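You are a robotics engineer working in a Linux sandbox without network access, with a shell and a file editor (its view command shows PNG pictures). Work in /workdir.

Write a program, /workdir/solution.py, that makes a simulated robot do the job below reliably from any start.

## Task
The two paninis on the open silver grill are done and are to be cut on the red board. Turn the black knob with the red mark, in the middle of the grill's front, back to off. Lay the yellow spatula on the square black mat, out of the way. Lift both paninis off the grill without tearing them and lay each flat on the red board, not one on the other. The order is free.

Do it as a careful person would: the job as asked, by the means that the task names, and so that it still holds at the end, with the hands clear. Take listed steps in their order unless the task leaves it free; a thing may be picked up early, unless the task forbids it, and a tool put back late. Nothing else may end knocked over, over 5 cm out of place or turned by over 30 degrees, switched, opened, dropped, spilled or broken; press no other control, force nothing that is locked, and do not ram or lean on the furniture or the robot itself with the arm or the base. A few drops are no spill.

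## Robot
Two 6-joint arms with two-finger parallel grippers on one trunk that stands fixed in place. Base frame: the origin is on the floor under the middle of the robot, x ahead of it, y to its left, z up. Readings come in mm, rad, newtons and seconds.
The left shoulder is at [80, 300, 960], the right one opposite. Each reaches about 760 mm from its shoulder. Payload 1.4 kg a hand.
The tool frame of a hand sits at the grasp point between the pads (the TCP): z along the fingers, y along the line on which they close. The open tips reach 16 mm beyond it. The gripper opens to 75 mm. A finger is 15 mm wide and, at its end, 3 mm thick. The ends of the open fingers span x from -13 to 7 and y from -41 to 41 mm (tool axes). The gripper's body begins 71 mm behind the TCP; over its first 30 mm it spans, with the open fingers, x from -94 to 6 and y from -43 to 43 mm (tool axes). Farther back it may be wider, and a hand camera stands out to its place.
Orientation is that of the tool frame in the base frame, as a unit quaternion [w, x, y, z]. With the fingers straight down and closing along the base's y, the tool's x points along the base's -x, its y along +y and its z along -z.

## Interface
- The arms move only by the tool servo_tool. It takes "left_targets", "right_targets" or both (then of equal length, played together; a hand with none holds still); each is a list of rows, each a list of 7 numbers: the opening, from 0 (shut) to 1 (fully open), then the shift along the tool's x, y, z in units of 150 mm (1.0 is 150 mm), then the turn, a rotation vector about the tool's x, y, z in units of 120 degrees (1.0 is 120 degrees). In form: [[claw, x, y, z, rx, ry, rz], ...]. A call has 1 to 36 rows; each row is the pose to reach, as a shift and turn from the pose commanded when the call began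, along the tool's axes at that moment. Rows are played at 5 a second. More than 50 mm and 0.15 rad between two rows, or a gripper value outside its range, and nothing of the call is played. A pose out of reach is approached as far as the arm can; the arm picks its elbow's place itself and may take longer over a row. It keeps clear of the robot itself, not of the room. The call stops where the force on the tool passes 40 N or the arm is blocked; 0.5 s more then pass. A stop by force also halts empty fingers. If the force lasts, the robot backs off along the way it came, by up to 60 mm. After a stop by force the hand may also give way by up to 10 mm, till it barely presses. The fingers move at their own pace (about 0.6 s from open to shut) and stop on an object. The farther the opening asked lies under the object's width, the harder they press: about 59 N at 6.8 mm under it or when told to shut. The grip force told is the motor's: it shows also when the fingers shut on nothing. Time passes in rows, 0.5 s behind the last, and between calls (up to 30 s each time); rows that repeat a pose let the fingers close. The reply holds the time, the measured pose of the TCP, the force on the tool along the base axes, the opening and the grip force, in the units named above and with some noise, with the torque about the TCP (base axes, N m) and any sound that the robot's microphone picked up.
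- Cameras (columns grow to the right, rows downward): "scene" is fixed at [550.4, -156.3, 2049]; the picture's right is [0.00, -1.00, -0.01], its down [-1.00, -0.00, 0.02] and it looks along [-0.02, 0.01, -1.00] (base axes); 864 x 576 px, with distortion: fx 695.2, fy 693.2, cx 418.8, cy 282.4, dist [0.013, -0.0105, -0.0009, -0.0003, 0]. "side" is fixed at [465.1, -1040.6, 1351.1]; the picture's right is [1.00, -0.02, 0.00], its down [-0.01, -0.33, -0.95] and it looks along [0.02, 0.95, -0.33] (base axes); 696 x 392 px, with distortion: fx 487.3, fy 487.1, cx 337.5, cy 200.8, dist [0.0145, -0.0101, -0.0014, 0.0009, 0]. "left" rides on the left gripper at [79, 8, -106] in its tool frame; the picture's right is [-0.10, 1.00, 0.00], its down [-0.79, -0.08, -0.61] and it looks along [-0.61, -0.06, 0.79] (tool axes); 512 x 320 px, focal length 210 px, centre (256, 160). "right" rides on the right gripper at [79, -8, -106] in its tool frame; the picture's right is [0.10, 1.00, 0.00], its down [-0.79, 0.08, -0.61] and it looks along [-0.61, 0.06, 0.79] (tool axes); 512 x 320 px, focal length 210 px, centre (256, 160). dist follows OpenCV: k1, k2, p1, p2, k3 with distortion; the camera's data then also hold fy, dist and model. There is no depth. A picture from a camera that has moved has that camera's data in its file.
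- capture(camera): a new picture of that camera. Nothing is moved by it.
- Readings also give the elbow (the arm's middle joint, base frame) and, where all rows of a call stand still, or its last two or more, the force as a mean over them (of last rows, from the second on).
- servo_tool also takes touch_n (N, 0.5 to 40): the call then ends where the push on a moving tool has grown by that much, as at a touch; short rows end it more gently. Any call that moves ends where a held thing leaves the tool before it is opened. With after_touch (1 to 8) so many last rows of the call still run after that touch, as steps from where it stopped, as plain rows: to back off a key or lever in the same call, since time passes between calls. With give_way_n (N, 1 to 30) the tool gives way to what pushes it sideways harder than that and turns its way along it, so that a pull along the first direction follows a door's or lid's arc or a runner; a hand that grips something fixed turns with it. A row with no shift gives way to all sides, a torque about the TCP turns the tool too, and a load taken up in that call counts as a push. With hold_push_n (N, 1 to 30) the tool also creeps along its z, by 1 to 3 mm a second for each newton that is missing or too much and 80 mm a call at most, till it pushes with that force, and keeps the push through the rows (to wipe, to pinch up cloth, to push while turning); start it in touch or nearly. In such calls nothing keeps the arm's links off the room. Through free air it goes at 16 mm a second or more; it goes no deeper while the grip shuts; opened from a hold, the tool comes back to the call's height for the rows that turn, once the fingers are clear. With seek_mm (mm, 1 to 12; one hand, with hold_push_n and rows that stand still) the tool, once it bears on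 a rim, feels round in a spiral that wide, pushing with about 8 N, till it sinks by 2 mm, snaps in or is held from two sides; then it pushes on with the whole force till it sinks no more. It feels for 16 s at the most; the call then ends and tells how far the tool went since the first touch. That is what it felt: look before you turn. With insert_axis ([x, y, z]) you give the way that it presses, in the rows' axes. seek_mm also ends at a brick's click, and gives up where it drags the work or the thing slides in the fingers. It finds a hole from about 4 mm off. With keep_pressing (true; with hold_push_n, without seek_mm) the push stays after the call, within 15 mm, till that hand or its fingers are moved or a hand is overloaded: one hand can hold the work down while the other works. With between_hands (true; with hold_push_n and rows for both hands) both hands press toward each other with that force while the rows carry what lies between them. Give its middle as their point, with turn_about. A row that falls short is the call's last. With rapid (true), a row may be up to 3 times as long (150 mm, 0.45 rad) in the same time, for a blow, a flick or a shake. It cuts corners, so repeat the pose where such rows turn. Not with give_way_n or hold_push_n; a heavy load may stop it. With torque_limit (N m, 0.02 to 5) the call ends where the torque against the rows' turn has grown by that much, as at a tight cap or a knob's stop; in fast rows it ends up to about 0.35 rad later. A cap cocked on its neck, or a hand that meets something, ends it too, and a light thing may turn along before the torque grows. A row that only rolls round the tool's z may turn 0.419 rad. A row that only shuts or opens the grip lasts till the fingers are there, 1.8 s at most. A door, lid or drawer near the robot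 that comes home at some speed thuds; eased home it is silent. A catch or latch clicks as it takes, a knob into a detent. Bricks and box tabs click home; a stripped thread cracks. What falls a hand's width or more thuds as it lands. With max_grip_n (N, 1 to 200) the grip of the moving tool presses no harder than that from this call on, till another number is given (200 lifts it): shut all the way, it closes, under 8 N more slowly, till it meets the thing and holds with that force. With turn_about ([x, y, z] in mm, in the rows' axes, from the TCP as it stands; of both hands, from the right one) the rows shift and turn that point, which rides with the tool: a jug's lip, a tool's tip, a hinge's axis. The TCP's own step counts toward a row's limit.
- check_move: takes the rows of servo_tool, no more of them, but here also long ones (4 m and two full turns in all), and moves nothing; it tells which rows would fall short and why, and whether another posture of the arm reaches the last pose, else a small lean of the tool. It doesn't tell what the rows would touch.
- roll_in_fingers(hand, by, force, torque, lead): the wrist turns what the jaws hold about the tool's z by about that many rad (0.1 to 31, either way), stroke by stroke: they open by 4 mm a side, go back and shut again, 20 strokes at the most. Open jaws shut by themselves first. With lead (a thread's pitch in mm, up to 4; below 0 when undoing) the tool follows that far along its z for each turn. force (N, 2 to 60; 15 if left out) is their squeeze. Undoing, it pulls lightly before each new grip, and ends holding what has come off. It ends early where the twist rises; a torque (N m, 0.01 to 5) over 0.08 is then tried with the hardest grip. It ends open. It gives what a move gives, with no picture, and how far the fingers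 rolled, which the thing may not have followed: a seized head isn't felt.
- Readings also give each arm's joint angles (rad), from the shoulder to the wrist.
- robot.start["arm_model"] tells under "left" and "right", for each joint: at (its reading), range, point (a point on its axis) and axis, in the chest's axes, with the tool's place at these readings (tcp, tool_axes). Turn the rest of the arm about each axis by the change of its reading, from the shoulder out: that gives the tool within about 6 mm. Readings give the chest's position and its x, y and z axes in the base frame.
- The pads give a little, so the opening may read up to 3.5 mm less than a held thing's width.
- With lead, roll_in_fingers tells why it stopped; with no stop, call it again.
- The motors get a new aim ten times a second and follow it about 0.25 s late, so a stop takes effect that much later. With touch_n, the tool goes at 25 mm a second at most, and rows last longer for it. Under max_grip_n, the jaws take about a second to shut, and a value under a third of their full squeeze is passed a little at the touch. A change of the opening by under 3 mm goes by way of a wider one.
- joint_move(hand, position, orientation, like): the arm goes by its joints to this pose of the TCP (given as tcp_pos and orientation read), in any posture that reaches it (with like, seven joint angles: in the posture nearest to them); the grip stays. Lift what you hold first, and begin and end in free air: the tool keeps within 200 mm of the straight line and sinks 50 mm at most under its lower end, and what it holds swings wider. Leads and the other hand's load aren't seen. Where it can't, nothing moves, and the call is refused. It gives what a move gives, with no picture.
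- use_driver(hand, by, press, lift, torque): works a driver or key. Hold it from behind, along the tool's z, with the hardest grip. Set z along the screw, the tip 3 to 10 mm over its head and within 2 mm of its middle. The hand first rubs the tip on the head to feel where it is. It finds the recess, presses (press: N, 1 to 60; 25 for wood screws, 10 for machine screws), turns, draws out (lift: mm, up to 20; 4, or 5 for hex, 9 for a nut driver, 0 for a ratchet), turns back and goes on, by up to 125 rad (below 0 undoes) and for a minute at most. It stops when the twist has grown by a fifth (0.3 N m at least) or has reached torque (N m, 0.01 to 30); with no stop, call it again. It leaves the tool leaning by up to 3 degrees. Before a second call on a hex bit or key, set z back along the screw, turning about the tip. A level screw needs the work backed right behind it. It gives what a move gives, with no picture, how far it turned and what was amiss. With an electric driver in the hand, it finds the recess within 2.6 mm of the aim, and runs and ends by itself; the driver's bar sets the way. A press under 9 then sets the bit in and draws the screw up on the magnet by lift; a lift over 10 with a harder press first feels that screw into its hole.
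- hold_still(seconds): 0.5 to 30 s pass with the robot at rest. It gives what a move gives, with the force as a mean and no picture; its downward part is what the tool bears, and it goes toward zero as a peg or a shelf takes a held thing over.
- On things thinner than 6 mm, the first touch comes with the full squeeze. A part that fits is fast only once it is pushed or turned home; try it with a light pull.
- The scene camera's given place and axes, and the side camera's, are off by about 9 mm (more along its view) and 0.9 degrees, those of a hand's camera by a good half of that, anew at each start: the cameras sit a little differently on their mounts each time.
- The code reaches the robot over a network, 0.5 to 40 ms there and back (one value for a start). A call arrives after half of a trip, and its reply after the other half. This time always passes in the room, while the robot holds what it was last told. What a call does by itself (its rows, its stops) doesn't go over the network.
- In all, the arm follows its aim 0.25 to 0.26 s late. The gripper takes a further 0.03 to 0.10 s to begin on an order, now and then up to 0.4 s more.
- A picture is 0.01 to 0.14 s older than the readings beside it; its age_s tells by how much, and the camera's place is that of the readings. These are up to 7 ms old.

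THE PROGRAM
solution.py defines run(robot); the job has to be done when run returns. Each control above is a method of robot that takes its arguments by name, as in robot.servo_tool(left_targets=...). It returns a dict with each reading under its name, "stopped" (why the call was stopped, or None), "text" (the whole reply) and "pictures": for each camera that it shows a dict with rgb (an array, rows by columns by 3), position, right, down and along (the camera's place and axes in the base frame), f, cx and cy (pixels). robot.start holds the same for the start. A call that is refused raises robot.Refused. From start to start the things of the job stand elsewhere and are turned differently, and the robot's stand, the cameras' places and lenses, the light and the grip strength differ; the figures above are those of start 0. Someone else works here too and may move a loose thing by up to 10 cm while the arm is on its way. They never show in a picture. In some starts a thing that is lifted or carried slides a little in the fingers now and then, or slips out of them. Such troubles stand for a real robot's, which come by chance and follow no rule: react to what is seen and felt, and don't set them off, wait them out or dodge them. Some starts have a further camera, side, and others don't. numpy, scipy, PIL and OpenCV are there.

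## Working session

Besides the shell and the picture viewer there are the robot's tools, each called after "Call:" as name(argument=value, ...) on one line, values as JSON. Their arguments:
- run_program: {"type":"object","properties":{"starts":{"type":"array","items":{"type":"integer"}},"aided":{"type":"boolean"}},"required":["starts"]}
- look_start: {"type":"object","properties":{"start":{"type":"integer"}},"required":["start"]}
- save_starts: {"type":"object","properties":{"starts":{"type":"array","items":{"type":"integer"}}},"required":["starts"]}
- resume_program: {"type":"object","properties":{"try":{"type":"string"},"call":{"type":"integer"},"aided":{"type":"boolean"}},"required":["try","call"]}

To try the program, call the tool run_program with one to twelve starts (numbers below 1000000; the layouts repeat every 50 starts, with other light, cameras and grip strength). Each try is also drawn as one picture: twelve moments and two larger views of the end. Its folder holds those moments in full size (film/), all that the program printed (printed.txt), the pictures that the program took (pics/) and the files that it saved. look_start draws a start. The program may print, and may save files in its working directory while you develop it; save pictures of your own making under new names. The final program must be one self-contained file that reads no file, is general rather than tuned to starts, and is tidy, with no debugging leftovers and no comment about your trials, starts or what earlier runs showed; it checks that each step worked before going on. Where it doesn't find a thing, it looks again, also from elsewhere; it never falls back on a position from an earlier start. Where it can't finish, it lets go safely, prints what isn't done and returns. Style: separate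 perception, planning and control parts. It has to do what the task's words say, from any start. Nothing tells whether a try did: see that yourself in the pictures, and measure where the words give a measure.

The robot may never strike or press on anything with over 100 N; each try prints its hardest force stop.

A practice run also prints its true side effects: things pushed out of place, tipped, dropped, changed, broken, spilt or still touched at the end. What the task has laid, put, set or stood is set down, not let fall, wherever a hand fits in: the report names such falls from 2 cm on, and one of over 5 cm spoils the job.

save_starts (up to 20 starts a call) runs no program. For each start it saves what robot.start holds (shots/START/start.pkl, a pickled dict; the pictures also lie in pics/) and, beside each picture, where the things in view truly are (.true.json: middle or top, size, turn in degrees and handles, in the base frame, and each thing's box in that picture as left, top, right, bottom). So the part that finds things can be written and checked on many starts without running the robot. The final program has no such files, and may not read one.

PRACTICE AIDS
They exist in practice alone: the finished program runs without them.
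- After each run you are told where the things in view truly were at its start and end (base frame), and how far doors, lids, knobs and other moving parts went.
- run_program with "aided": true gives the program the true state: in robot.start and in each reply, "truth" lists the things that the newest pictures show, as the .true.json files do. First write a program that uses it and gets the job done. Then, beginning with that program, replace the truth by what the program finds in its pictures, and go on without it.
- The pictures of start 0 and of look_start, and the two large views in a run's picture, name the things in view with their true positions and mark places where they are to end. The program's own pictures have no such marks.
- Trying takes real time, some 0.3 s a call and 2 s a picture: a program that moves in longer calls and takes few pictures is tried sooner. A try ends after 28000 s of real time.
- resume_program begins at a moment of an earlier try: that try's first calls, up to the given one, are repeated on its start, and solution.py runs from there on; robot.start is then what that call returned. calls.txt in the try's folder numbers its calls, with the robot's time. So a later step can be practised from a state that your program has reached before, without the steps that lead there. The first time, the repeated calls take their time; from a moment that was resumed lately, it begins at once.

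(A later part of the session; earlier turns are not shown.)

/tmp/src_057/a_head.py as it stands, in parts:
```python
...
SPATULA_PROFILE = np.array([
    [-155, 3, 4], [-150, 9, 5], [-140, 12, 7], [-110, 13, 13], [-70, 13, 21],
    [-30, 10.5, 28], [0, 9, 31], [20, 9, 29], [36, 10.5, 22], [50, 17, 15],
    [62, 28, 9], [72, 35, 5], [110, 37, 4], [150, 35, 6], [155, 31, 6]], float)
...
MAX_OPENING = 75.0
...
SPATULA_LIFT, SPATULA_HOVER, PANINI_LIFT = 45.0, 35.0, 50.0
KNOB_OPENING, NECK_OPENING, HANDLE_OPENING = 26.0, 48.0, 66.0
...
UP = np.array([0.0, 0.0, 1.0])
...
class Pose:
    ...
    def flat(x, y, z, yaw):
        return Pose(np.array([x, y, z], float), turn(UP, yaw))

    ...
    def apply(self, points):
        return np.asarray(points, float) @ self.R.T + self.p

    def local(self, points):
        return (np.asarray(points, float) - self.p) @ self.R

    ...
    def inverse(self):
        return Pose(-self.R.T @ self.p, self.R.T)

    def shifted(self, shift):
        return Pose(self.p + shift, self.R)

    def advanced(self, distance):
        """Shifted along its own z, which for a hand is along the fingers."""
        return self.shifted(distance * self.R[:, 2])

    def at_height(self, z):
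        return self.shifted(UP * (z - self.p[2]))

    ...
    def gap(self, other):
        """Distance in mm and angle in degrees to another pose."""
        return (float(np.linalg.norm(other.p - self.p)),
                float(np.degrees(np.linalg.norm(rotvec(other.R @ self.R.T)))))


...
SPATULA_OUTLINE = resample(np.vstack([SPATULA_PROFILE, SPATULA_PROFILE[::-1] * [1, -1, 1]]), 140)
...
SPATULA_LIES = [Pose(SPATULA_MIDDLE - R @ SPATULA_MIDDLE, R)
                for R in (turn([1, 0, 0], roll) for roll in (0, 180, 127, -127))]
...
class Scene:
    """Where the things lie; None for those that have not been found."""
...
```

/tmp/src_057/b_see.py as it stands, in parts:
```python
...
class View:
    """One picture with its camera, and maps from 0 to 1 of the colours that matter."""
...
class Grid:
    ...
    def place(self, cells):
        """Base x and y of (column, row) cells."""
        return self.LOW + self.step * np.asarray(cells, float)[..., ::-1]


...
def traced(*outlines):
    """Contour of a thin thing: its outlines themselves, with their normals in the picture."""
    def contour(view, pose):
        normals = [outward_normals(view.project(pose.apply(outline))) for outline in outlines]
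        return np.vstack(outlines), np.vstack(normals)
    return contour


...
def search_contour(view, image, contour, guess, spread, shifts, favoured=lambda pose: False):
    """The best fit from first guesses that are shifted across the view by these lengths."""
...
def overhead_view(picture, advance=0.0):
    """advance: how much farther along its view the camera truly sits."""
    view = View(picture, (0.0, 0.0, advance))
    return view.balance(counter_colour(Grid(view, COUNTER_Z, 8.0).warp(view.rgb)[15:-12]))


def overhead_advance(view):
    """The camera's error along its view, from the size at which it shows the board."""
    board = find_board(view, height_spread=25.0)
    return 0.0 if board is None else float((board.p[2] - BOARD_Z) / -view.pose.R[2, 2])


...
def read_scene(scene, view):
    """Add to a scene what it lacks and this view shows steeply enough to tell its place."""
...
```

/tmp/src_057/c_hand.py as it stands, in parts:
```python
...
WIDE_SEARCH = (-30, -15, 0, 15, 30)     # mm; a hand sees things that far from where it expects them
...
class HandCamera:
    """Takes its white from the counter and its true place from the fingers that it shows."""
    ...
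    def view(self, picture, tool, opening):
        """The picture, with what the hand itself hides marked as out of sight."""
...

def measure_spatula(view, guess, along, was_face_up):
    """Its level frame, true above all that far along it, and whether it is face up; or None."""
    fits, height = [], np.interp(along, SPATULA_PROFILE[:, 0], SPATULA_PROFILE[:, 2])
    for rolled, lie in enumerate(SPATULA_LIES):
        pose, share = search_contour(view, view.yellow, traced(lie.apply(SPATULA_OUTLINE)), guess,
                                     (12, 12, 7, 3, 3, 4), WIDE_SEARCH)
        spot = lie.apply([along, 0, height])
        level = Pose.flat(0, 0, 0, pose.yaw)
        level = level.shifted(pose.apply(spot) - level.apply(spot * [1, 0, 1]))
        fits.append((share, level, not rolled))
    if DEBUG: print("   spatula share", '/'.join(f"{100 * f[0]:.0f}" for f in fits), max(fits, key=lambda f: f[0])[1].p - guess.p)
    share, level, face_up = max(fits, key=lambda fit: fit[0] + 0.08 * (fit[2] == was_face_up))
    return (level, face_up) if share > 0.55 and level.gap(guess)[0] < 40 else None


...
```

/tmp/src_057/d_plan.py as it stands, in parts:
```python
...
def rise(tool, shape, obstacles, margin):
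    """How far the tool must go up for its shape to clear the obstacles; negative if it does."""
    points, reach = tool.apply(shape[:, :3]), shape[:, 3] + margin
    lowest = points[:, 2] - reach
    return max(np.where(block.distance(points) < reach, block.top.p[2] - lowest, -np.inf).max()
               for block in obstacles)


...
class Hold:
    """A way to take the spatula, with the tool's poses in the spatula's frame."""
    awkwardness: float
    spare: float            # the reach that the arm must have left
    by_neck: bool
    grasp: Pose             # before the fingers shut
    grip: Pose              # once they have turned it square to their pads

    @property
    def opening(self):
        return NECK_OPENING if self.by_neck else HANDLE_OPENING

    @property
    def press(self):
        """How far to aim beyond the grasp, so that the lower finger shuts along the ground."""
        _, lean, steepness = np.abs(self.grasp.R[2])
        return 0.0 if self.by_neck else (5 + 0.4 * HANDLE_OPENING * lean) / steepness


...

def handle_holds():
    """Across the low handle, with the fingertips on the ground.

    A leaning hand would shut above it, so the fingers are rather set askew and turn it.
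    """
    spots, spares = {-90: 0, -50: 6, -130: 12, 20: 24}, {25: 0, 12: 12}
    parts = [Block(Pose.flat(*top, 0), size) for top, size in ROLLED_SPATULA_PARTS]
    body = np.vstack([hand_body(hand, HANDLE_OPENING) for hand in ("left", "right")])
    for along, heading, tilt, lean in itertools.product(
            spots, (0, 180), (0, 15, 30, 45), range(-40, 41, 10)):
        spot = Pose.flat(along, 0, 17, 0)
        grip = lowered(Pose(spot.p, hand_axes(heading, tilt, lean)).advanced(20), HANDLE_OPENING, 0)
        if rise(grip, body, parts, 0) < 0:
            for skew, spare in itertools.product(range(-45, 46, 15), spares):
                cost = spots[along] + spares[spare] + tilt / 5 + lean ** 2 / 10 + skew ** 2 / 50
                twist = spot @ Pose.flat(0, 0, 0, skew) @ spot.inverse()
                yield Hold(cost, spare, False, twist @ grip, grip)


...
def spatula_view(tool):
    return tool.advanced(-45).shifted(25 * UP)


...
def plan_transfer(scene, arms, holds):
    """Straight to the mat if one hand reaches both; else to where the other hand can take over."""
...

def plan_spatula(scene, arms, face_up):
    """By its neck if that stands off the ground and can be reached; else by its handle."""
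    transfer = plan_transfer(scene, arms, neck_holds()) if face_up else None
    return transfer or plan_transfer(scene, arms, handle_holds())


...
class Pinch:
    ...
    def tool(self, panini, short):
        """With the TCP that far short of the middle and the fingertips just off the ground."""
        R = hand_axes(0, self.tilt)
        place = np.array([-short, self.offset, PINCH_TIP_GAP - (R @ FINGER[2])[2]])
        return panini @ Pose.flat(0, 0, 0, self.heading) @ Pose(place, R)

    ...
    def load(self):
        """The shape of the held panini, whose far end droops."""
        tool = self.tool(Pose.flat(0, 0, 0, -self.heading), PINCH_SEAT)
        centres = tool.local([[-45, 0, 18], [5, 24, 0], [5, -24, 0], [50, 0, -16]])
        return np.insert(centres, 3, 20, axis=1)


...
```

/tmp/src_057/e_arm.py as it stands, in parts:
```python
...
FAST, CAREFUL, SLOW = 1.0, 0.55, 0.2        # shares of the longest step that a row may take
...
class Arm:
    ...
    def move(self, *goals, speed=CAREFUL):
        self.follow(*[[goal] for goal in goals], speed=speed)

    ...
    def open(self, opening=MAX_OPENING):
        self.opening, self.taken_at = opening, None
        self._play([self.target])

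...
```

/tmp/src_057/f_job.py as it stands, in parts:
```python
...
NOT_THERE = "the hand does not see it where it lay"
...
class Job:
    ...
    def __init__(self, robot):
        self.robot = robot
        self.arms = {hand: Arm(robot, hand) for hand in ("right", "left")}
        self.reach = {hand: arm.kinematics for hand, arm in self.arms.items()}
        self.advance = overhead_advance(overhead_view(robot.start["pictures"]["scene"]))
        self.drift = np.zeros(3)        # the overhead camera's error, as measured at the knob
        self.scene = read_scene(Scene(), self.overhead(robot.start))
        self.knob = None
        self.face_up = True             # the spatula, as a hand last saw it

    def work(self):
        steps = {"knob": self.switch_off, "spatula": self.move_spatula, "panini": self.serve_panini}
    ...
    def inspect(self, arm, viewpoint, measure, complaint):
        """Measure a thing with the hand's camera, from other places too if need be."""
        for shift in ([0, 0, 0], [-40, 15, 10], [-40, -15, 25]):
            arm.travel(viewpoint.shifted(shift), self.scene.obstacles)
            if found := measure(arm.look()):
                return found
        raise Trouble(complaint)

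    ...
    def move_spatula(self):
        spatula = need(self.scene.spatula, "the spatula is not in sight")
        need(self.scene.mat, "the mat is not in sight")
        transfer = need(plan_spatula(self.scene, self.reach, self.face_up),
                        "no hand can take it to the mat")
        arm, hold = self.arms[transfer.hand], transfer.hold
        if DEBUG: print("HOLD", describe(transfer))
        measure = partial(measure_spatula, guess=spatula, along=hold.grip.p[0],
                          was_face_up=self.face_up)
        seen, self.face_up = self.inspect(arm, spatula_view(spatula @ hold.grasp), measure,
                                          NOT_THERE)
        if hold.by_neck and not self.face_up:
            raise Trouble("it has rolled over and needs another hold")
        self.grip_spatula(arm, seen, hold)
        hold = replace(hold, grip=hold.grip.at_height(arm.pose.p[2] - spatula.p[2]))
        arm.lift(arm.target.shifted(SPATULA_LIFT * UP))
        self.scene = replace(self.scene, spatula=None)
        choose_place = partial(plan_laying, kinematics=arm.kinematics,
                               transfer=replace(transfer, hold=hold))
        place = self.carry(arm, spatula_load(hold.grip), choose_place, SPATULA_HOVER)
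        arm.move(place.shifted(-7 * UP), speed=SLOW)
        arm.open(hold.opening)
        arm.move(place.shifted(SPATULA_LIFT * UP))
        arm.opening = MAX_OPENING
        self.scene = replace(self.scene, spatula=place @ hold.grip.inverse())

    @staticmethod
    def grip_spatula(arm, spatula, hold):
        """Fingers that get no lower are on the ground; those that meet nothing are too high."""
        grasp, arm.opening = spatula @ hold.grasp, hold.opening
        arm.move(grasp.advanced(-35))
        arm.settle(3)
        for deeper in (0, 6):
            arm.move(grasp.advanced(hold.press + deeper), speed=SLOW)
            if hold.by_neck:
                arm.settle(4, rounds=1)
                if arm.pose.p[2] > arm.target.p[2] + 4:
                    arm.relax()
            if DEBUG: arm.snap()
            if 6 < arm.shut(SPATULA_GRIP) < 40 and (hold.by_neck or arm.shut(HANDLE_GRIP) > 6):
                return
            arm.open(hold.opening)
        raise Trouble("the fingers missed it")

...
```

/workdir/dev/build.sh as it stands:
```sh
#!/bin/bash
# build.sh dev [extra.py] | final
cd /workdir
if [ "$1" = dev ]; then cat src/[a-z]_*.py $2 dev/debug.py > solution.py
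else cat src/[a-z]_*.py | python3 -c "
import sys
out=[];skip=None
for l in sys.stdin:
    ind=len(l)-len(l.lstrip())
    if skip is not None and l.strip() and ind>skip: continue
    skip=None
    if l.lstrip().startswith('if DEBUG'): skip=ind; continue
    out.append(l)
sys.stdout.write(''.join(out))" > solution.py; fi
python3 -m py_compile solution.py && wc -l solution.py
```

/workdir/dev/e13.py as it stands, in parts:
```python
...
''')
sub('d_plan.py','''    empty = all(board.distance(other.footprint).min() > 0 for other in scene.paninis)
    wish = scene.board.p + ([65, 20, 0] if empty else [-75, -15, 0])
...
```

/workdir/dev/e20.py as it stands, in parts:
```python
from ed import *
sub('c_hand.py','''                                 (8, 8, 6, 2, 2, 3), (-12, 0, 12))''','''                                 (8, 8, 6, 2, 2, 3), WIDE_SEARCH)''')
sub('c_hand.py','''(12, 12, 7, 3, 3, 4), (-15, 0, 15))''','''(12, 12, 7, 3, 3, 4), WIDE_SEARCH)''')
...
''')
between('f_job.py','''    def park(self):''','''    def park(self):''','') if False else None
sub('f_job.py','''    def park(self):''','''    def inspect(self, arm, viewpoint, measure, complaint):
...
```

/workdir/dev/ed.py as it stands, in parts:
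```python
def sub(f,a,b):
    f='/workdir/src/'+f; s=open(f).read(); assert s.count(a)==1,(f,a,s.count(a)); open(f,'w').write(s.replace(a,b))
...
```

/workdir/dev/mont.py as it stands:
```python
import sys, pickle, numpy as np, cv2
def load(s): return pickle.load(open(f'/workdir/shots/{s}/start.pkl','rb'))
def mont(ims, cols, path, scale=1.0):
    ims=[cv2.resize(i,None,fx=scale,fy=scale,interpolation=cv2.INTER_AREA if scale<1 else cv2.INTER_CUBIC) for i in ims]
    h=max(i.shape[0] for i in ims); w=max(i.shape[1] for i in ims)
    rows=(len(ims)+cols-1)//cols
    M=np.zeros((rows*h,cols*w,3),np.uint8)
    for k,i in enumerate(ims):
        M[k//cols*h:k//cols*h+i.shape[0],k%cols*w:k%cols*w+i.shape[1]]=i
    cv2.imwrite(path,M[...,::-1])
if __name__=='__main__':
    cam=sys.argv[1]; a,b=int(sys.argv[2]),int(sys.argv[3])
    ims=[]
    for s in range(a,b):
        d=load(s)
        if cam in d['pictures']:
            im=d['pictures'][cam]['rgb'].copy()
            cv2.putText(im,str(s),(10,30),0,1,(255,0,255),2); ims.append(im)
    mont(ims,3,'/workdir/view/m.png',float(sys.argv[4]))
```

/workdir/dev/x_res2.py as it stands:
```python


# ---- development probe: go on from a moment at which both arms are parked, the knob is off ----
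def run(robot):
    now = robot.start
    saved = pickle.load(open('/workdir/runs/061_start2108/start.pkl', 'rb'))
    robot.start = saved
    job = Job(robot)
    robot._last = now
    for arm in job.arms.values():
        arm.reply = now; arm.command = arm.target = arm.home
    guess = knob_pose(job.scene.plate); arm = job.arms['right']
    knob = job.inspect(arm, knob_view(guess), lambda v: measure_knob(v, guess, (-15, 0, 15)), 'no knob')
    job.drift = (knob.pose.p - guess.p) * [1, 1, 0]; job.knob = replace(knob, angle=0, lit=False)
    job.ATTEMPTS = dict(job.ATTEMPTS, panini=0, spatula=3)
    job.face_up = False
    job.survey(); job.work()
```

```bash
cd /workdir; python3 - <<'E'
import glob,re,numpy as np
rows=[]
for f in sorted(glob.glob('/workdir/runs/0[4-6]*/printed.txt')):
    tilt=None;hold=''
    L=open(f).read().split('\n')
    for i,l in enumerate(L):
        for m in re.finditer(r' S-?\d+,-?\d+,(\d+)/(\S+)/(\S+)',l): tilt=(m.group(3),m.group(1))
        if l.startswith('HOLD'): hold=l
        m=re.search(r'spatula share (\d+)/(\d+)/(\d+)/(\d+) \[(.*)\]',l)
        if m:
            nxt=[x[:60] for x in L[i+1:i+12] if x.startswith('spatula:')]
            rows.append((f.split('/')[-2],tilt,[int(x) for x in m.groups()[:4]],np.array(m.group(5).split(),float),hold[5:],nxt[:1]))
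up=np.array([r[3] for r in rows if r[1] is None or float(r[1][0])<20]); print(len(up),np.percentile(up[:,2],[0,2,10,50,90,98,100]))
ro=np.array([r[3] for r in rows if r[1] and float(r[1][0])>=20]); print(len(ro),np.percentile(ro[:,2],[0,2,10,50,90,98,100]))
for r in rows:
    if abs(r[3][2])>11: print(*r)
E
```

```text
82 [-12.3   -10.29   -6.39    0.4     6.69   10.442  11.6  ]
49 [-22.9  -18.58 -12.32  -0.4    8.64  14.84  18.2 ]
042_start432 ('175', '935') [48, 95, 57, 54] [ 4.7  3.  14.7]  []
044_start459 ('129', '938') [50, 87, 69, 84] [  4.8  14.3 -18.1]  []
045_start460 ('178', '927') [57, 100, 47, 42] [  2.  -14.2 -11.2]  ['spatula: it has rolled over and needs another hold']
048_start468 ('128', '938') [55, 82, 38, 39] [ 19.3  -5.6 -15.9] right mat=False neck=False along -121 tilt -42 lean 20 skew 15 cost 78 []
048_start468 ('130', '931') [89, 88, 78, 85] [ -1.7 -24.3 -18.4] left mat=True neck=False along -50 tilt -30 lean 0 skew 15 cost 16 []
049_start461 ('172', '926') [50, 95, 44, 64] [-6.4  2.3 18.2] left mat=True neck=False along -91 tilt -15 lean 10 skew 15 cost 18 []
050_start451 ('146', '929') [35, 54, 46, 24] [  3.3   0.6 -22.9] right mat=True neck=False along -88 tilt -45 lean 0 skew 15 cost 14 []
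050_start451 ('146', '929') [36, 53, 43, 21] [ -2.   -0.2 -14.8] right mat=True neck=False along -88 tilt -45 lean 0 skew 15 cost 14 ['spatula: the right arm finds no free way']
050_start451 ('146', '929') [36, 39, 49, 61] [ -9.9  -3.4 -11.7] right mat=True neck=False along -88 tilt -45 lean 0 skew 15 cost 14 ['spatula: the right arm finds no free way']
057_start238 ('175', '940') [52, 99, 54, 53] [ 4.9  9.8 14.6] right mat=False neck=True along -12 tilt 0 lean -35 skew 0 cost 35 ['spatula: it has rolled over and needs another hold']
058_start561 ('1', '934') [83, 73, 64, 37] [  4.7 -15.3  11.6] left mat=True neck=True along -9 tilt -28 lean 21 skew 0 cost 30 []
058_start563 ('1', '934') [91, 88, 70, 30] [ -0.2  11.4 -12.3] left mat=True neck=True along -9 tilt -29 lean 14 skew 0 cost 23 []
```

```bash
cd /workdir; cat dev/lib.py | head -30; cat > dev/t50.py <<'E'
import json,glob,pickle,numpy as np
from lib import *
from PIL import Image
P='/workdir/runs/060_start2108/pics/'
def pic(n):
    d=json.load(open(P+n+'.json')); d['rgb']=np.array(Image.open(P+n+'.png').convert('RGB')); return d
start=pickle.load(open('/workdir/runs/061_start2108/start.pkl','rb'))
def tool0(h):
    w,x,y,z=start[h+'_orientation']; return Pose(np.array(start[h+'_tcp_pos']),Rotation.from_quat([x,y,z,w]).as_matrix())
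cams={};mounts={}
for h in ('left','right'):
    cams[h]=HandCamera(start['pictures'][h],tool0(h),75); mounts[h]=tool0(h).inverse()@View(start['pictures'][h]).pose
adv=overhead_advance(overhead_view(pic('000_scene')))
drift=np.array([-3.,0,0])
for f in sorted(glob.glob(P+'*.png'))[4:]:
    n=f.split('/')[-1][:-4]; d=pic(n)
    if 'scene' in n:
        v=overhead_view(d,adv); sc=read_scene(Scene(),v)
        if int(n[:3])==22: drift=(np.array([550,-180,921])+[4,-4,0]-sc.board.p)*[1,1,0]
        v.pose=v.pose.shifted(drift); sc=read_scene(Scene(),v); continue
    h=n[4:]; tool=View(d).pose@mounts[h].inverse(); view=cams[h].view(d,tool,75)
    if not 22<int(n[:3])<130: continue
    guess=sc.spatula; along=guess.local(tool.advanced(45).p)[0]
    out=[]
    height=np.interp(along, SPATULA_PROFILE[:, 0], SPATULA_PROFILE[:, 2])
    for lie in SPATULA_LIES:
        pose, share = search_contour(view, view.yellow, traced(lie.apply(SPATULA_OUTLINE)), guess,(12, 12, 7, 3, 3, 4), WIDE_SEARCH)
        spot = lie.apply([along, 0, height]); level = Pose.flat(0, 0, 0, pose.yaw)
        level = level.shifted(pose.apply(spot) - level.apply(spot * [1, 0, 1]))
        out.append(f"{100*share:.0f}{(level.p-guess.p).round().astype(int)}")
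    print(n,round(along),'camz',round(view.pose.p[2]-guess.p[2]),*out)
E
cd dev; ./build.sh final; python3 t50.py
```

```text
import glob
DEBUG=False
for _f in sorted(glob.glob('/workdir/src/[a-z]_*.py')): exec(compile(open(_f).read(),_f,'exec'))
from mont import *
import json,time
np.set_printoptions(precision=1,suppress=True,linewidth=170)
def quat(q): return Rotation.from_quat([q[1],q[2],q[3],q[0]]).as_matrix()
def tcp(d,h): return Pose(np.array(d[h+'_tcp_pos'],float),quat(d[h+'_orientation']))
class Run:
        s.path=path; s.start=d=pickle.load(open(path+'/start.pkl','rb'))
        s.cam={h:HandCamera(d['pictures'][h],tcp(d,h),d[h+'_gripper_width']) for h in ('left','right')}
        s.files=sorted(glob.glob(path+'/c[0-9][0-9]_*.pkl'))
        s.adv=overhead_advance(overhead_view(d['pictures']['scene']))
    def get(s,n):
        f=[f for f in s.files if f'/c{n:02d}_' in f][0]; r=pickle.load(open(f,'rb')); h=list(r['pictures'])[0]; d=r['reading']
        v=overhead_view(r['pictures'][h],s.adv) if h=='scene' else s.cam[h].view(r['pictures'][h],tcp(d,h),d[h+'_gripper_width'])
        return v,r
def things(r,name): return [t for t in r.get('truth',[]) if t['name']==name and 'centre' in t]
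1602 solution.py
025_right -13 camz 180 95[-6  2 -5] 62[ -5   2 -11] 54[0 7 3] 37[-5  6  2]
043_left -11 camz 192 86[ -8 -12   6] 80[3 3 5] 97[  2 -15   2] 51[11 13  0]
051_right -132 camz 101 71[-6 13  0] 72[ -8   6 -17] 41[-7  9 26] 46[16 -9  9]
062_right -131 camz 100 71[-7 15 -2] 70[ -9   7 -18] 40[-8  7 25] 46[ 0  3 -6]
074_right -133 camz 101 73[-8 14 -2] 71[ -9   6 -18] 40[-8  9 26] 41[-1  2 -9]
084_right -131 camz 101 74[-8 14 -5] 77[ -9   6 -20] 40[-8  8 25] 44[ -2   0 -11]
095_right -131 camz 101 72[-9 14 -5] 76[-10   7 -21] 39[-7  8 24] 44[ -2  -1 -11]
106_right -132 camz 99 69[-6 17  4] 73[-9  2 -6] 39[-8  7 24] 41[-1 -1 -8]
116_right -130 camz 98 70[-9 13 -4] 78[-10   4 -20] 40[-9  7 24] 41[-2 -1 -7]
126_right -130 camz 103 71[-9 13 -4] 76[-10   5 -19] 40[-8  9 26] 43[-2 -1 -7]
```

```bash
cd /workdir; cat > /tmp/ed60.py <<'E'
from ed import *
sub('c_hand.py','''def measure_spatula(view, guess, along, was_face_up):
    """Its level frame, true above all that far along it, and whether it is face up; or None."""
''','''def measure_spatula(view, guess, along, was_face_up, disturbed):
    """Its level frame, true above all that far along it, and whether it is face up; or None.

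    It can only have rolled over if it was disturbed, and it lies about as high as its ground.
    """
''')
sub('c_hand.py','''    share, level, face_up = max(fits, key=lambda fit: fit[0] + 0.08 * (fit[2] == was_face_up))
    return (level, face_up) if share > 0.55 and level.gap(guess)[0] < 40 else None
''','''    trust = 0.08 if disturbed else 1.0
    share, level, face_up = max(fits, key=lambda fit: fit[0] + trust * (fit[2] == was_face_up))
    if share < 0.55 or level.gap(guess)[0] > 40:
        return None
    return level.at_height(np.clip(level.p[2], guess.p[2] - 11, guess.p[2] + 12)), face_up
''')
sub('d_plan.py','''def handle_holds():
    """Across the low handle, with the fingertips on the ground.
''','''def handle_holds(tried):
    """Across the low handle, with the fingertips on the ground, best at a spot not yet tried.
''')
sub('d_plan.py','''        if rise(grip, body, parts, 0) < 0:
            for skew''','''        if rise(grip, body, parts, 0) < 0:
            failures = sum(abs(hold.grip.p[0] - along) < 20 for hold in tried)
            for skew''')
sub('d_plan.py','''                yield Hold(cost, spare, False, twist @ grip, grip)''','''                yield Hold(cost + 20 * failures, spare, False, twist @ grip, grip)''')
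sub('d_plan.py','def plan_spatula(scene, arms, face_up):','def plan_spatula(scene, arms, face_up, tried):')
sub('d_plan.py','plan_transfer(scene, arms, handle_holds())','plan_transfer(scene, arms, handle_holds(tried))')
sub('f_job.py','''        self.face_up = True             # the spatula, as a hand last saw it
''','''        self.face_up = True             # the spatula, as a hand last saw it
        self.failed_holds = []          # on the spatula, since it was last laid down
''')
sub('f_job.py','''plan_spatula(self.scene, self.reach, self.face_up),''','''plan_spatula(self.scene, self.reach, self.face_up, self.failed_holds),''')
sub('f_job.py','''                          was_face_up=self.face_up)
        seen, self.face_up = self.inspect(arm, spatula_view(spatula @ hold.grasp), measure,
                                          NOT_THERE)
''','''                          was_face_up=self.face_up, disturbed=bool(self.failed_holds))
        self.failed_holds.append(hold)
        seen, self.face_up = self.inspect(arm, spatula_view(spatula @ hold.grasp), measure,
                                          NOT_THERE)
''')
sub('f_job.py','''        arm.open(hold.opening)
        arm.move(place.shifted(SPATULA_LIFT * UP))
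        arm.opening = MAX_OPENING
''','''        arm.open(hold.opening)
        arm.move(place.shifted(SPATULA_LIFT * UP))
        arm.opening = MAX_OPENING
        self.failed_holds.clear()
''')
E
cd dev; PYTHONPATH=. python3 /tmp/ed60.py; sed -i 's/failed_holds/tried_holds/g' ../src/f_job.py; sed -i 's/self.tried_holds = \[\]          #/self.tried_holds = []           #/' ../src/f_job.py; grep -n "tried" ../src/*.py; cat x_roll.py; cat x_drop.py | head -30
```

```text
../src/d_plan.py:187:def handle_holds(tried):
../src/d_plan.py:188:    """Across the low handle, with the fingertips on the ground, best at a spot not yet tried.
../src/d_plan.py:200:            failures = sum(abs(hold.grip.p[0] - along) < 20 for hold in tried)
../src/d_plan.py:279:def plan_spatula(scene, arms, face_up, tried):
../src/d_plan.py:282:    return transfer or plan_transfer(scene, arms, handle_holds(tried))
../src/f_job.py:30:        self.tried_holds = []           # on the spatula, since it was last laid down
../src/f_job.py:190:        transfer = need(plan_spatula(self.scene, self.reach, self.face_up, self.tried_holds),
../src/f_job.py:195:                          was_face_up=self.face_up, disturbed=bool(self.tried_holds))
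../src/f_job.py:196:        self.tried_holds.append(hold)
../src/f_job.py:212:        self.tried_holds.clear()


# ---- development probe: lose the spatula once, rolled, somewhere on the way; no other steps ----
_carry = Job.carry
_lost = []
def _lossy(self, arm, load, choose_place, lift):
    if _lost:
        return _carry(self, arm, load, choose_place, lift)
    _lost.append(1)
    rng = np.random.default_rng(int(abs(self.robot.start['pictures']['scene']['position'][0]) * 10))
    place = choose_place(self.scene).shifted(lift * UP)
    route = plan_route(arm.kinematics, arm.target, place, np.vstack([hand_body(arm.hand), load]), self.scene.obstacles, 25, 5)
    body = np.vstack([hand_body(arm.hand), load])
    own = arm.target.inverse() @ Pose(arm.target.p, turn(UP, 90))
    for _ in range(4000):
        p = np.array([rng.uniform(470, 560), rng.uniform(-130, 30), rng.uniform(1010, 1050)])
        S = Pose(p, turn(UP, rng.uniform(0, 360)) @ turn([0, 1, 0], rng.choice([-1, 1]) * rng.uniform(25, 40)) @ turn([1, 0, 0], rng.uniform(130, 230)))
        goal = S @ own.inverse()
        if arm.kinematics.reaches([goal], 10) and rise(goal, body, self.scene.obstacles, 5) < 0 and plan_route(arm.kinematics, arm.target, goal, body, self.scene.obstacles, 5, 5): break
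    else: print('PROBE none'); goal = arm.target.shifted(50 * UP)
    print('PROBE share', goal.p, goal.R[:, 2])
    arm.travel(goal, self.scene.obstacles, load)
    arm.open()
    arm._play([arm.target] * 5)
    raise Trouble('PROBE drop')
Job.carry = _lossy
def _only_look(self):
    arm = self.arms['right']; self.find_knob(arm); self.knob = replace(self.knob, angle=0, lit=False)
Job.switch_off = _only_look
Job.ATTEMPTS = dict(Job.ATTEMPTS, panini=0)


# ---- development probe: lose the load once on the way ----
_carry = Job.carry
_lost = set()
def _lossy(self, arm, load, choose_place, lift):
    kind = 'spatula' if len(load) > 4 else 'panini'
    if kind in _lost:
        return _carry(self, arm, load, choose_place, lift)
    _lost.add(kind)
    rng = np.random.default_rng(int(abs(self.robot.start['pictures']['scene']['position'][0]) * 10) + len(_lost))
    if kind == 'spatula':
        axis = unit(arm.target.R[:, 0] * [1, 1, 0])
        sign = -np.sign(np.cross(axis, arm.target.R[:, 2])[0] + 1e-9) * -1
        goal = Pose(arm.target.p + [-20, 50, rng.uniform(40, 70)], turn(axis, sign * rng.uniform(55, 75)) @ arm.target.R)
        if not arm.kinematics.reaches([goal], 5): goal = Pose(goal.p + [0, 0, 30], arm.target.R)
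        arm.move(goal)
    else:
        place = choose_place(self.scene).shifted(lift * UP)
        route = plan_route(arm.kinematics, arm.target, place, np.vstack([hand_body(arm.hand), load]), self.scene.obstacles, 25, 5)
        share = rng.uniform(0.15, 0.75); print('PROBE share', share)
        arm.follow(route[:int(len(route) * share) + 1])
    arm.open()
    raise Trouble('PROBE drop')
Job.carry = _lossy
```

```bash
cd /workdir; cat >> dev/x_res2.py <<'E'
_hh = handle_holds
def handle_holds(tried):
    return [h for h in _hh(tried) if tried or (h.grip.p[0] < -112 and abs(h.grip.R[2, 0]) > 0.6)]
E
dev/build.sh dev dev/x_res2.py
```

```text
1701 solution.py
```

Call:
resume_program(try="060_start2108", call=38, aided=true)

```text
start 2108: the program ran to its end; ended at 133 s after 37 calls; force stops 0; side effects: none; picture: runs/065_start2108/film.png
truly, at the start (base frame, mm): function dial middle [512.0, -518.0, 957.0], turned to 80.5 degrees (shut 0.0, open 80.0); high heat spatula middle [550.0, -181.0, 936.0], turned -90.0 degrees; table mat top [572.0, 245.0, 916.0], turned -75.0 degrees; panini middle [620.0, -457.0, 1024.0]; board top [550.0, -180.0, 921.0], turned 0.0 degrees; panini middle [616.0, -590.0, 1024.0]; table mat middle [572.0, 245.0, 913.0], turned -75.0 degrees; heat dial middle [512.0, -590.0, 956.0], turned to 216.0 degrees (shut 0.0, open 216.0); dinner plate middle [550.0, 600.0, 922.0], turned -90.0 degrees; top right drawer unit drawer middle [542.0, -590.0, 778.0], slid to 0.0 (shut 0.0, open 475.0); panini grill middle [650.0, -520.0, 974.0], turned -90.0 degrees; left cabinet drawer middle [542.0, 555.0, 778.0], slid to 0.0 (shut 0.0, open 475.0); plastic board middle [550.0, -180.0, 915.0], turned 0.0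 degrees
truly, at the end (base frame, mm): function dial middle [512.0, -518.0, 957.0], turned to 0.2 degrees (shut 0.0, open 80.0); high heat spatula middle [547.0, 257.0, 932.0], turned 147.0 degrees; table mat top [572.0, 245.0, 916.0], turned -75.0 degrees; panini middle [620.0, -457.0, 1024.0]; board top [552.0, -174.0, 921.0], turned -2.0 degrees; panini middle [616.0, -590.0, 1024.0]; heat dial middle [512.0, -590.0, 956.0], turned to 216.0 degrees (shut 0.0, open 216.0); dinner plate middle [550.0, 600.0, 922.0], turned -90.0 degrees; panini grill middle [650.0, -520.0, 974.0], turned -90.0 degrees; top right drawer unit drawer middle [542.0, -590.0, 778.0], slid to 0.0 (shut 0.0, open 475.0); table mat middle [572.0, 245.0, 913.0], turned -75.0 degrees
truly, parts that move: function dial turns from 0 (shut) to 80 (open) degrees: 80.5 at the start, 0.2 to 80.5 on the way, 0.2 at the end; heat dial turns from 0 (shut) to 216 (open) degrees: 216 at the start, 216 to 216 on the way, 216 at the end; top right drawer unit drawer slides from 0 (shut) to 475 (open) mm: 0 at the start, 0 to 0 on the way, 0 at the end; left cabinet drawer slides from 0 (shut) to 475 (open) mm: 0 at the start, 0 to 0 on the way, 0 at the end; second right drawer unit drawer slides from 0 (shut) to 475 (open) mm: 0 at the start, 0 to 0 on the way, 0 at the end; upper grill plate turns from 0 (shut) to 21 (open) degrees: 2.1 at the start, 2.1 to 2.1 on the way, 2.1 at the end; middle cabinet drawer slides from 0 (shut) to 475 (open) mm: 0 at the start, 0 to 0 on the way, 0 at the end; microwave timer dial turns from 0 (shut) to 300 (open) degrees: 0 at the start, 0 to 0 on the way, 0 at the end
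```

```bash
cd /workdir; cut -c1-170 runs/065_start2108/printed.txt | sed -n 6,26p
```

```text
SCENE G [ 642 -523 1004]-1 B [ 554 -184  921]-1 M [585 240 916]-76 S [433  30 916]80 -196 [('[ 618 -461 1004]-36', -198), ('[ 612 -595 1004]-57', -346)]
HOLD right mat=False neck=False along -128 tilt -45 lean 0 skew 0 cost 21
81.2 r travel n19 p[ 408 -131  991] e[ 2.4 -3.7  4. ] 0.9d F[1 0 3] M[-6  8 -1] w75.0 g0.1 A550,-180,915  
   pic c03_right
   spatula share 75/75/41/47 [-7.1 13.1 -1.2]
82.8 r move n3 p[ 402 -115  948] e[ 2.5 -1.2  3.9] 0.8d F[ 3 -2  2] M[0 4 5] w66.0 g0.0   
83.5 r settle n1 p[ 400 -114  944] e[1.  0.3 0.1] 0.1d F[ 2 -1  1] M[ 3  5 11] w66.0 g0.1   
85.4 r move n7 p[416 -74 939] e[11.4 10.9 24.4] 5.4d F[-3 -2  6] M[-3 16 -2] w65.8 g0.1 S427,42,934/-97.0/1 A551,-174,915  
   pic c04_right
87.9 r shut n2 p[414 -74 936] e[ 9.7 10.8 22.1] 5.0d F[-1  0  7] M[-3  1  0] w25.3 g26.8 S428,42,934/-96.0/1 A552,-174,915  
88.8 r shut n2 p[414 -73 936] e[ 9.3 11.3 22.1] 4.9d F[ 0 -2  8] M[-1  5  5] w25.1 g55.2   
90.8 r move n7 p[404 -83 954] e[ 0.1  1.7 -5.5] 1.3d F[-2  1 -3] M[21 -5  5] w25.1 g55.4 S419,32,944/-97.0/5  
97.1 r travel n29 p[351  28 966] e[-1.2 -2.2 -0.5] 1.0d F[ 0 -1  0] M[-10  14   5] w25.1 g55.0 S464,34,956/-177.0/4  
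   pic c05_scene
   hover [1.6 6.4 0. ] [0.1 0.  0. ]
99.4 r move n7 p[356  31 934] e[4.4 1.4 9.8] 1.8d F[ 1 -1  3] M[ -5 -10   6] w25.1 g55.4 S470,36,930/-177.0/4  
100.5 r open n1 p[356  31 931] e[3.8 1.  6.9] 1.4d F[0 0 1] M[ 0 -7 -2] w66.1 g0.0 S470,36,926/-177.0/0  
101.6 r move n3 p[354  28 967] e[ 1.7 -2.  -9.4] 1.4d F[ 0 -3 -3] M[ 1 -9  5] w66.1 g0.0   
106.0 r travel n19 p[ 269 -502 1056] e[-0.9 -1.5 -4.1] 0.3d F[ 0  4 -3] M[-7  2 -1] w75.0 g0.1   
   pic c06_scene
SCENE G [ 642 -522 1004]-1 B [ 555 -178  921]-3 M [585 240 916]-76 S [479  32 910]2 -159 [('[ 617 -461 1004]-36', -201), ('[ 612 -595 1004]-57', -349)]
```

```bash
cd /workdir; cat > /tmp/ed61.py <<'E'
from ed import *
sub('d_plan.py','''    @property
    def press(self):
        """How far to aim beyond the grasp, so that the lower finger shuts along the ground."""
        _, lean, steepness = np.abs(self.grasp.R[2])
        return 0.0 if self.by_neck else (5 + 0.4 * HANDLE_OPENING * lean) / steepness
''','''    def aim(self, spatula, depth):
        """The tool that far past the grasp, on its way in.

        For the handle that is straight down, so as to drag nothing, and so low that the lower
        finger shuts along the ground.
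        """
        if self.by_neck:
            return (spatula @ self.grasp).advanced(depth)
        press = 5 + 0.4 * HANDLE_OPENING * abs(self.grasp.R[2, 1])
        return (spatula @ self.grasp).shifted(-(depth + press) * UP)
''')
sub('f_job.py','''        grasp, arm.opening = spatula @ hold.grasp, hold.opening
        arm.move(grasp.advanced(-35))
''','''        arm.opening = hold.opening
        arm.move(hold.aim(spatula, -35))
''')
sub('f_job.py','arm.move(grasp.advanced(hold.press + deeper), speed=SLOW)','arm.move(hold.aim(spatula, deeper), speed=SLOW)')
E
cd dev; PYTHONPATH=. python3 /tmp/ed61.py; cd ..; dev/build.sh dev dev/x_roll.py
```

```text
1716 solution.py
```

```bash
cd /workdir; cat > /tmp/ed62.py <<'E'
from ed import *
sub('d_plan.py','''    def aim(self, spatula, depth):
        """The tool that far past the grasp, on its way in.

        For the handle that is straight down, so as to drag nothing, and so low that the lower
        finger shuts along the ground.
        """
        if self.by_neck:
            return (spatula @ self.grasp).advanced(depth)
        press = 5 + 0.4 * HANDLE_OPENING * abs(self.grasp.R[2, 1])
        return (spatula @ self.grasp).shifted(-(depth + press) * UP)
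''','''    @property
    def press(self):
        """How far to aim beyond the grasp, so that the lower finger shuts along the ground."""
        return 0.0 if self.by_neck else 5 + 0.4 * HANDLE_OPENING * abs(self.grasp.R[2, 1])

    def tool(self, spatula, depth):
        """That far beyond the grasp; fingers that touch the ground come straight down on it."""
        grasp = spatula @ self.grasp
        return grasp.advanced(depth) if self.by_neck else grasp.shifted(-depth * UP)
''')
sub('f_job.py','hold.aim(spatula, -35)','hold.tool(spatula, -35)')
sub('f_job.py','hold.aim(spatula, deeper)','hold.tool(spatula, hold.press + deeper)')
E
cd dev; PYTHONPATH=. python3 /tmp/ed62.py; cd ..; dev/build.sh dev dev/x_roll.py; cat dev/s.py
```

```text
1715 solution.py
import sys,glob,re
# short digest of the logs of a run
for f in sorted(glob.glob(f'/workdir/runs/{sys.argv[1]}/printed.txt'),key=lambda f:int(f.split('start')[-1].split('/')[0])):
    L=open(f).read().split('\n'); out=[]
    for l in L:
        if re.match(r'(knob|spatula|panini|Giving|Not done|Traceback|\w*Error)',l): out.append('!!'+l[:48])
        elif ' shut ' in l: out.append('w'+re.search(r' w([\d.]+)',l).group(1))
        elif 'knob share' in l and 'angle' in l: out.append('k'+re.search(r'angle (\S+)',l).group(1))
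        elif 'spatula share' in l: out.append('S'+l.split()[2])
        elif 'panini share' in l: out.append('P'+l.split()[2]+'/'+re.search(r'farther (\S+)',l).group(1))
        elif 'out of reach' in l: out.append('OOR@'+l.split()[0])
        elif ' n0 ' in l: out.append('anchor')
    sc=[l for l in L if l.startswith('SCENE')]
    print(f.split('/')[-2],' '.join(out),'||',re.sub(r'\s+',' ',sc[-1][sc[-1].index(' S '):]) if sc else '')
```

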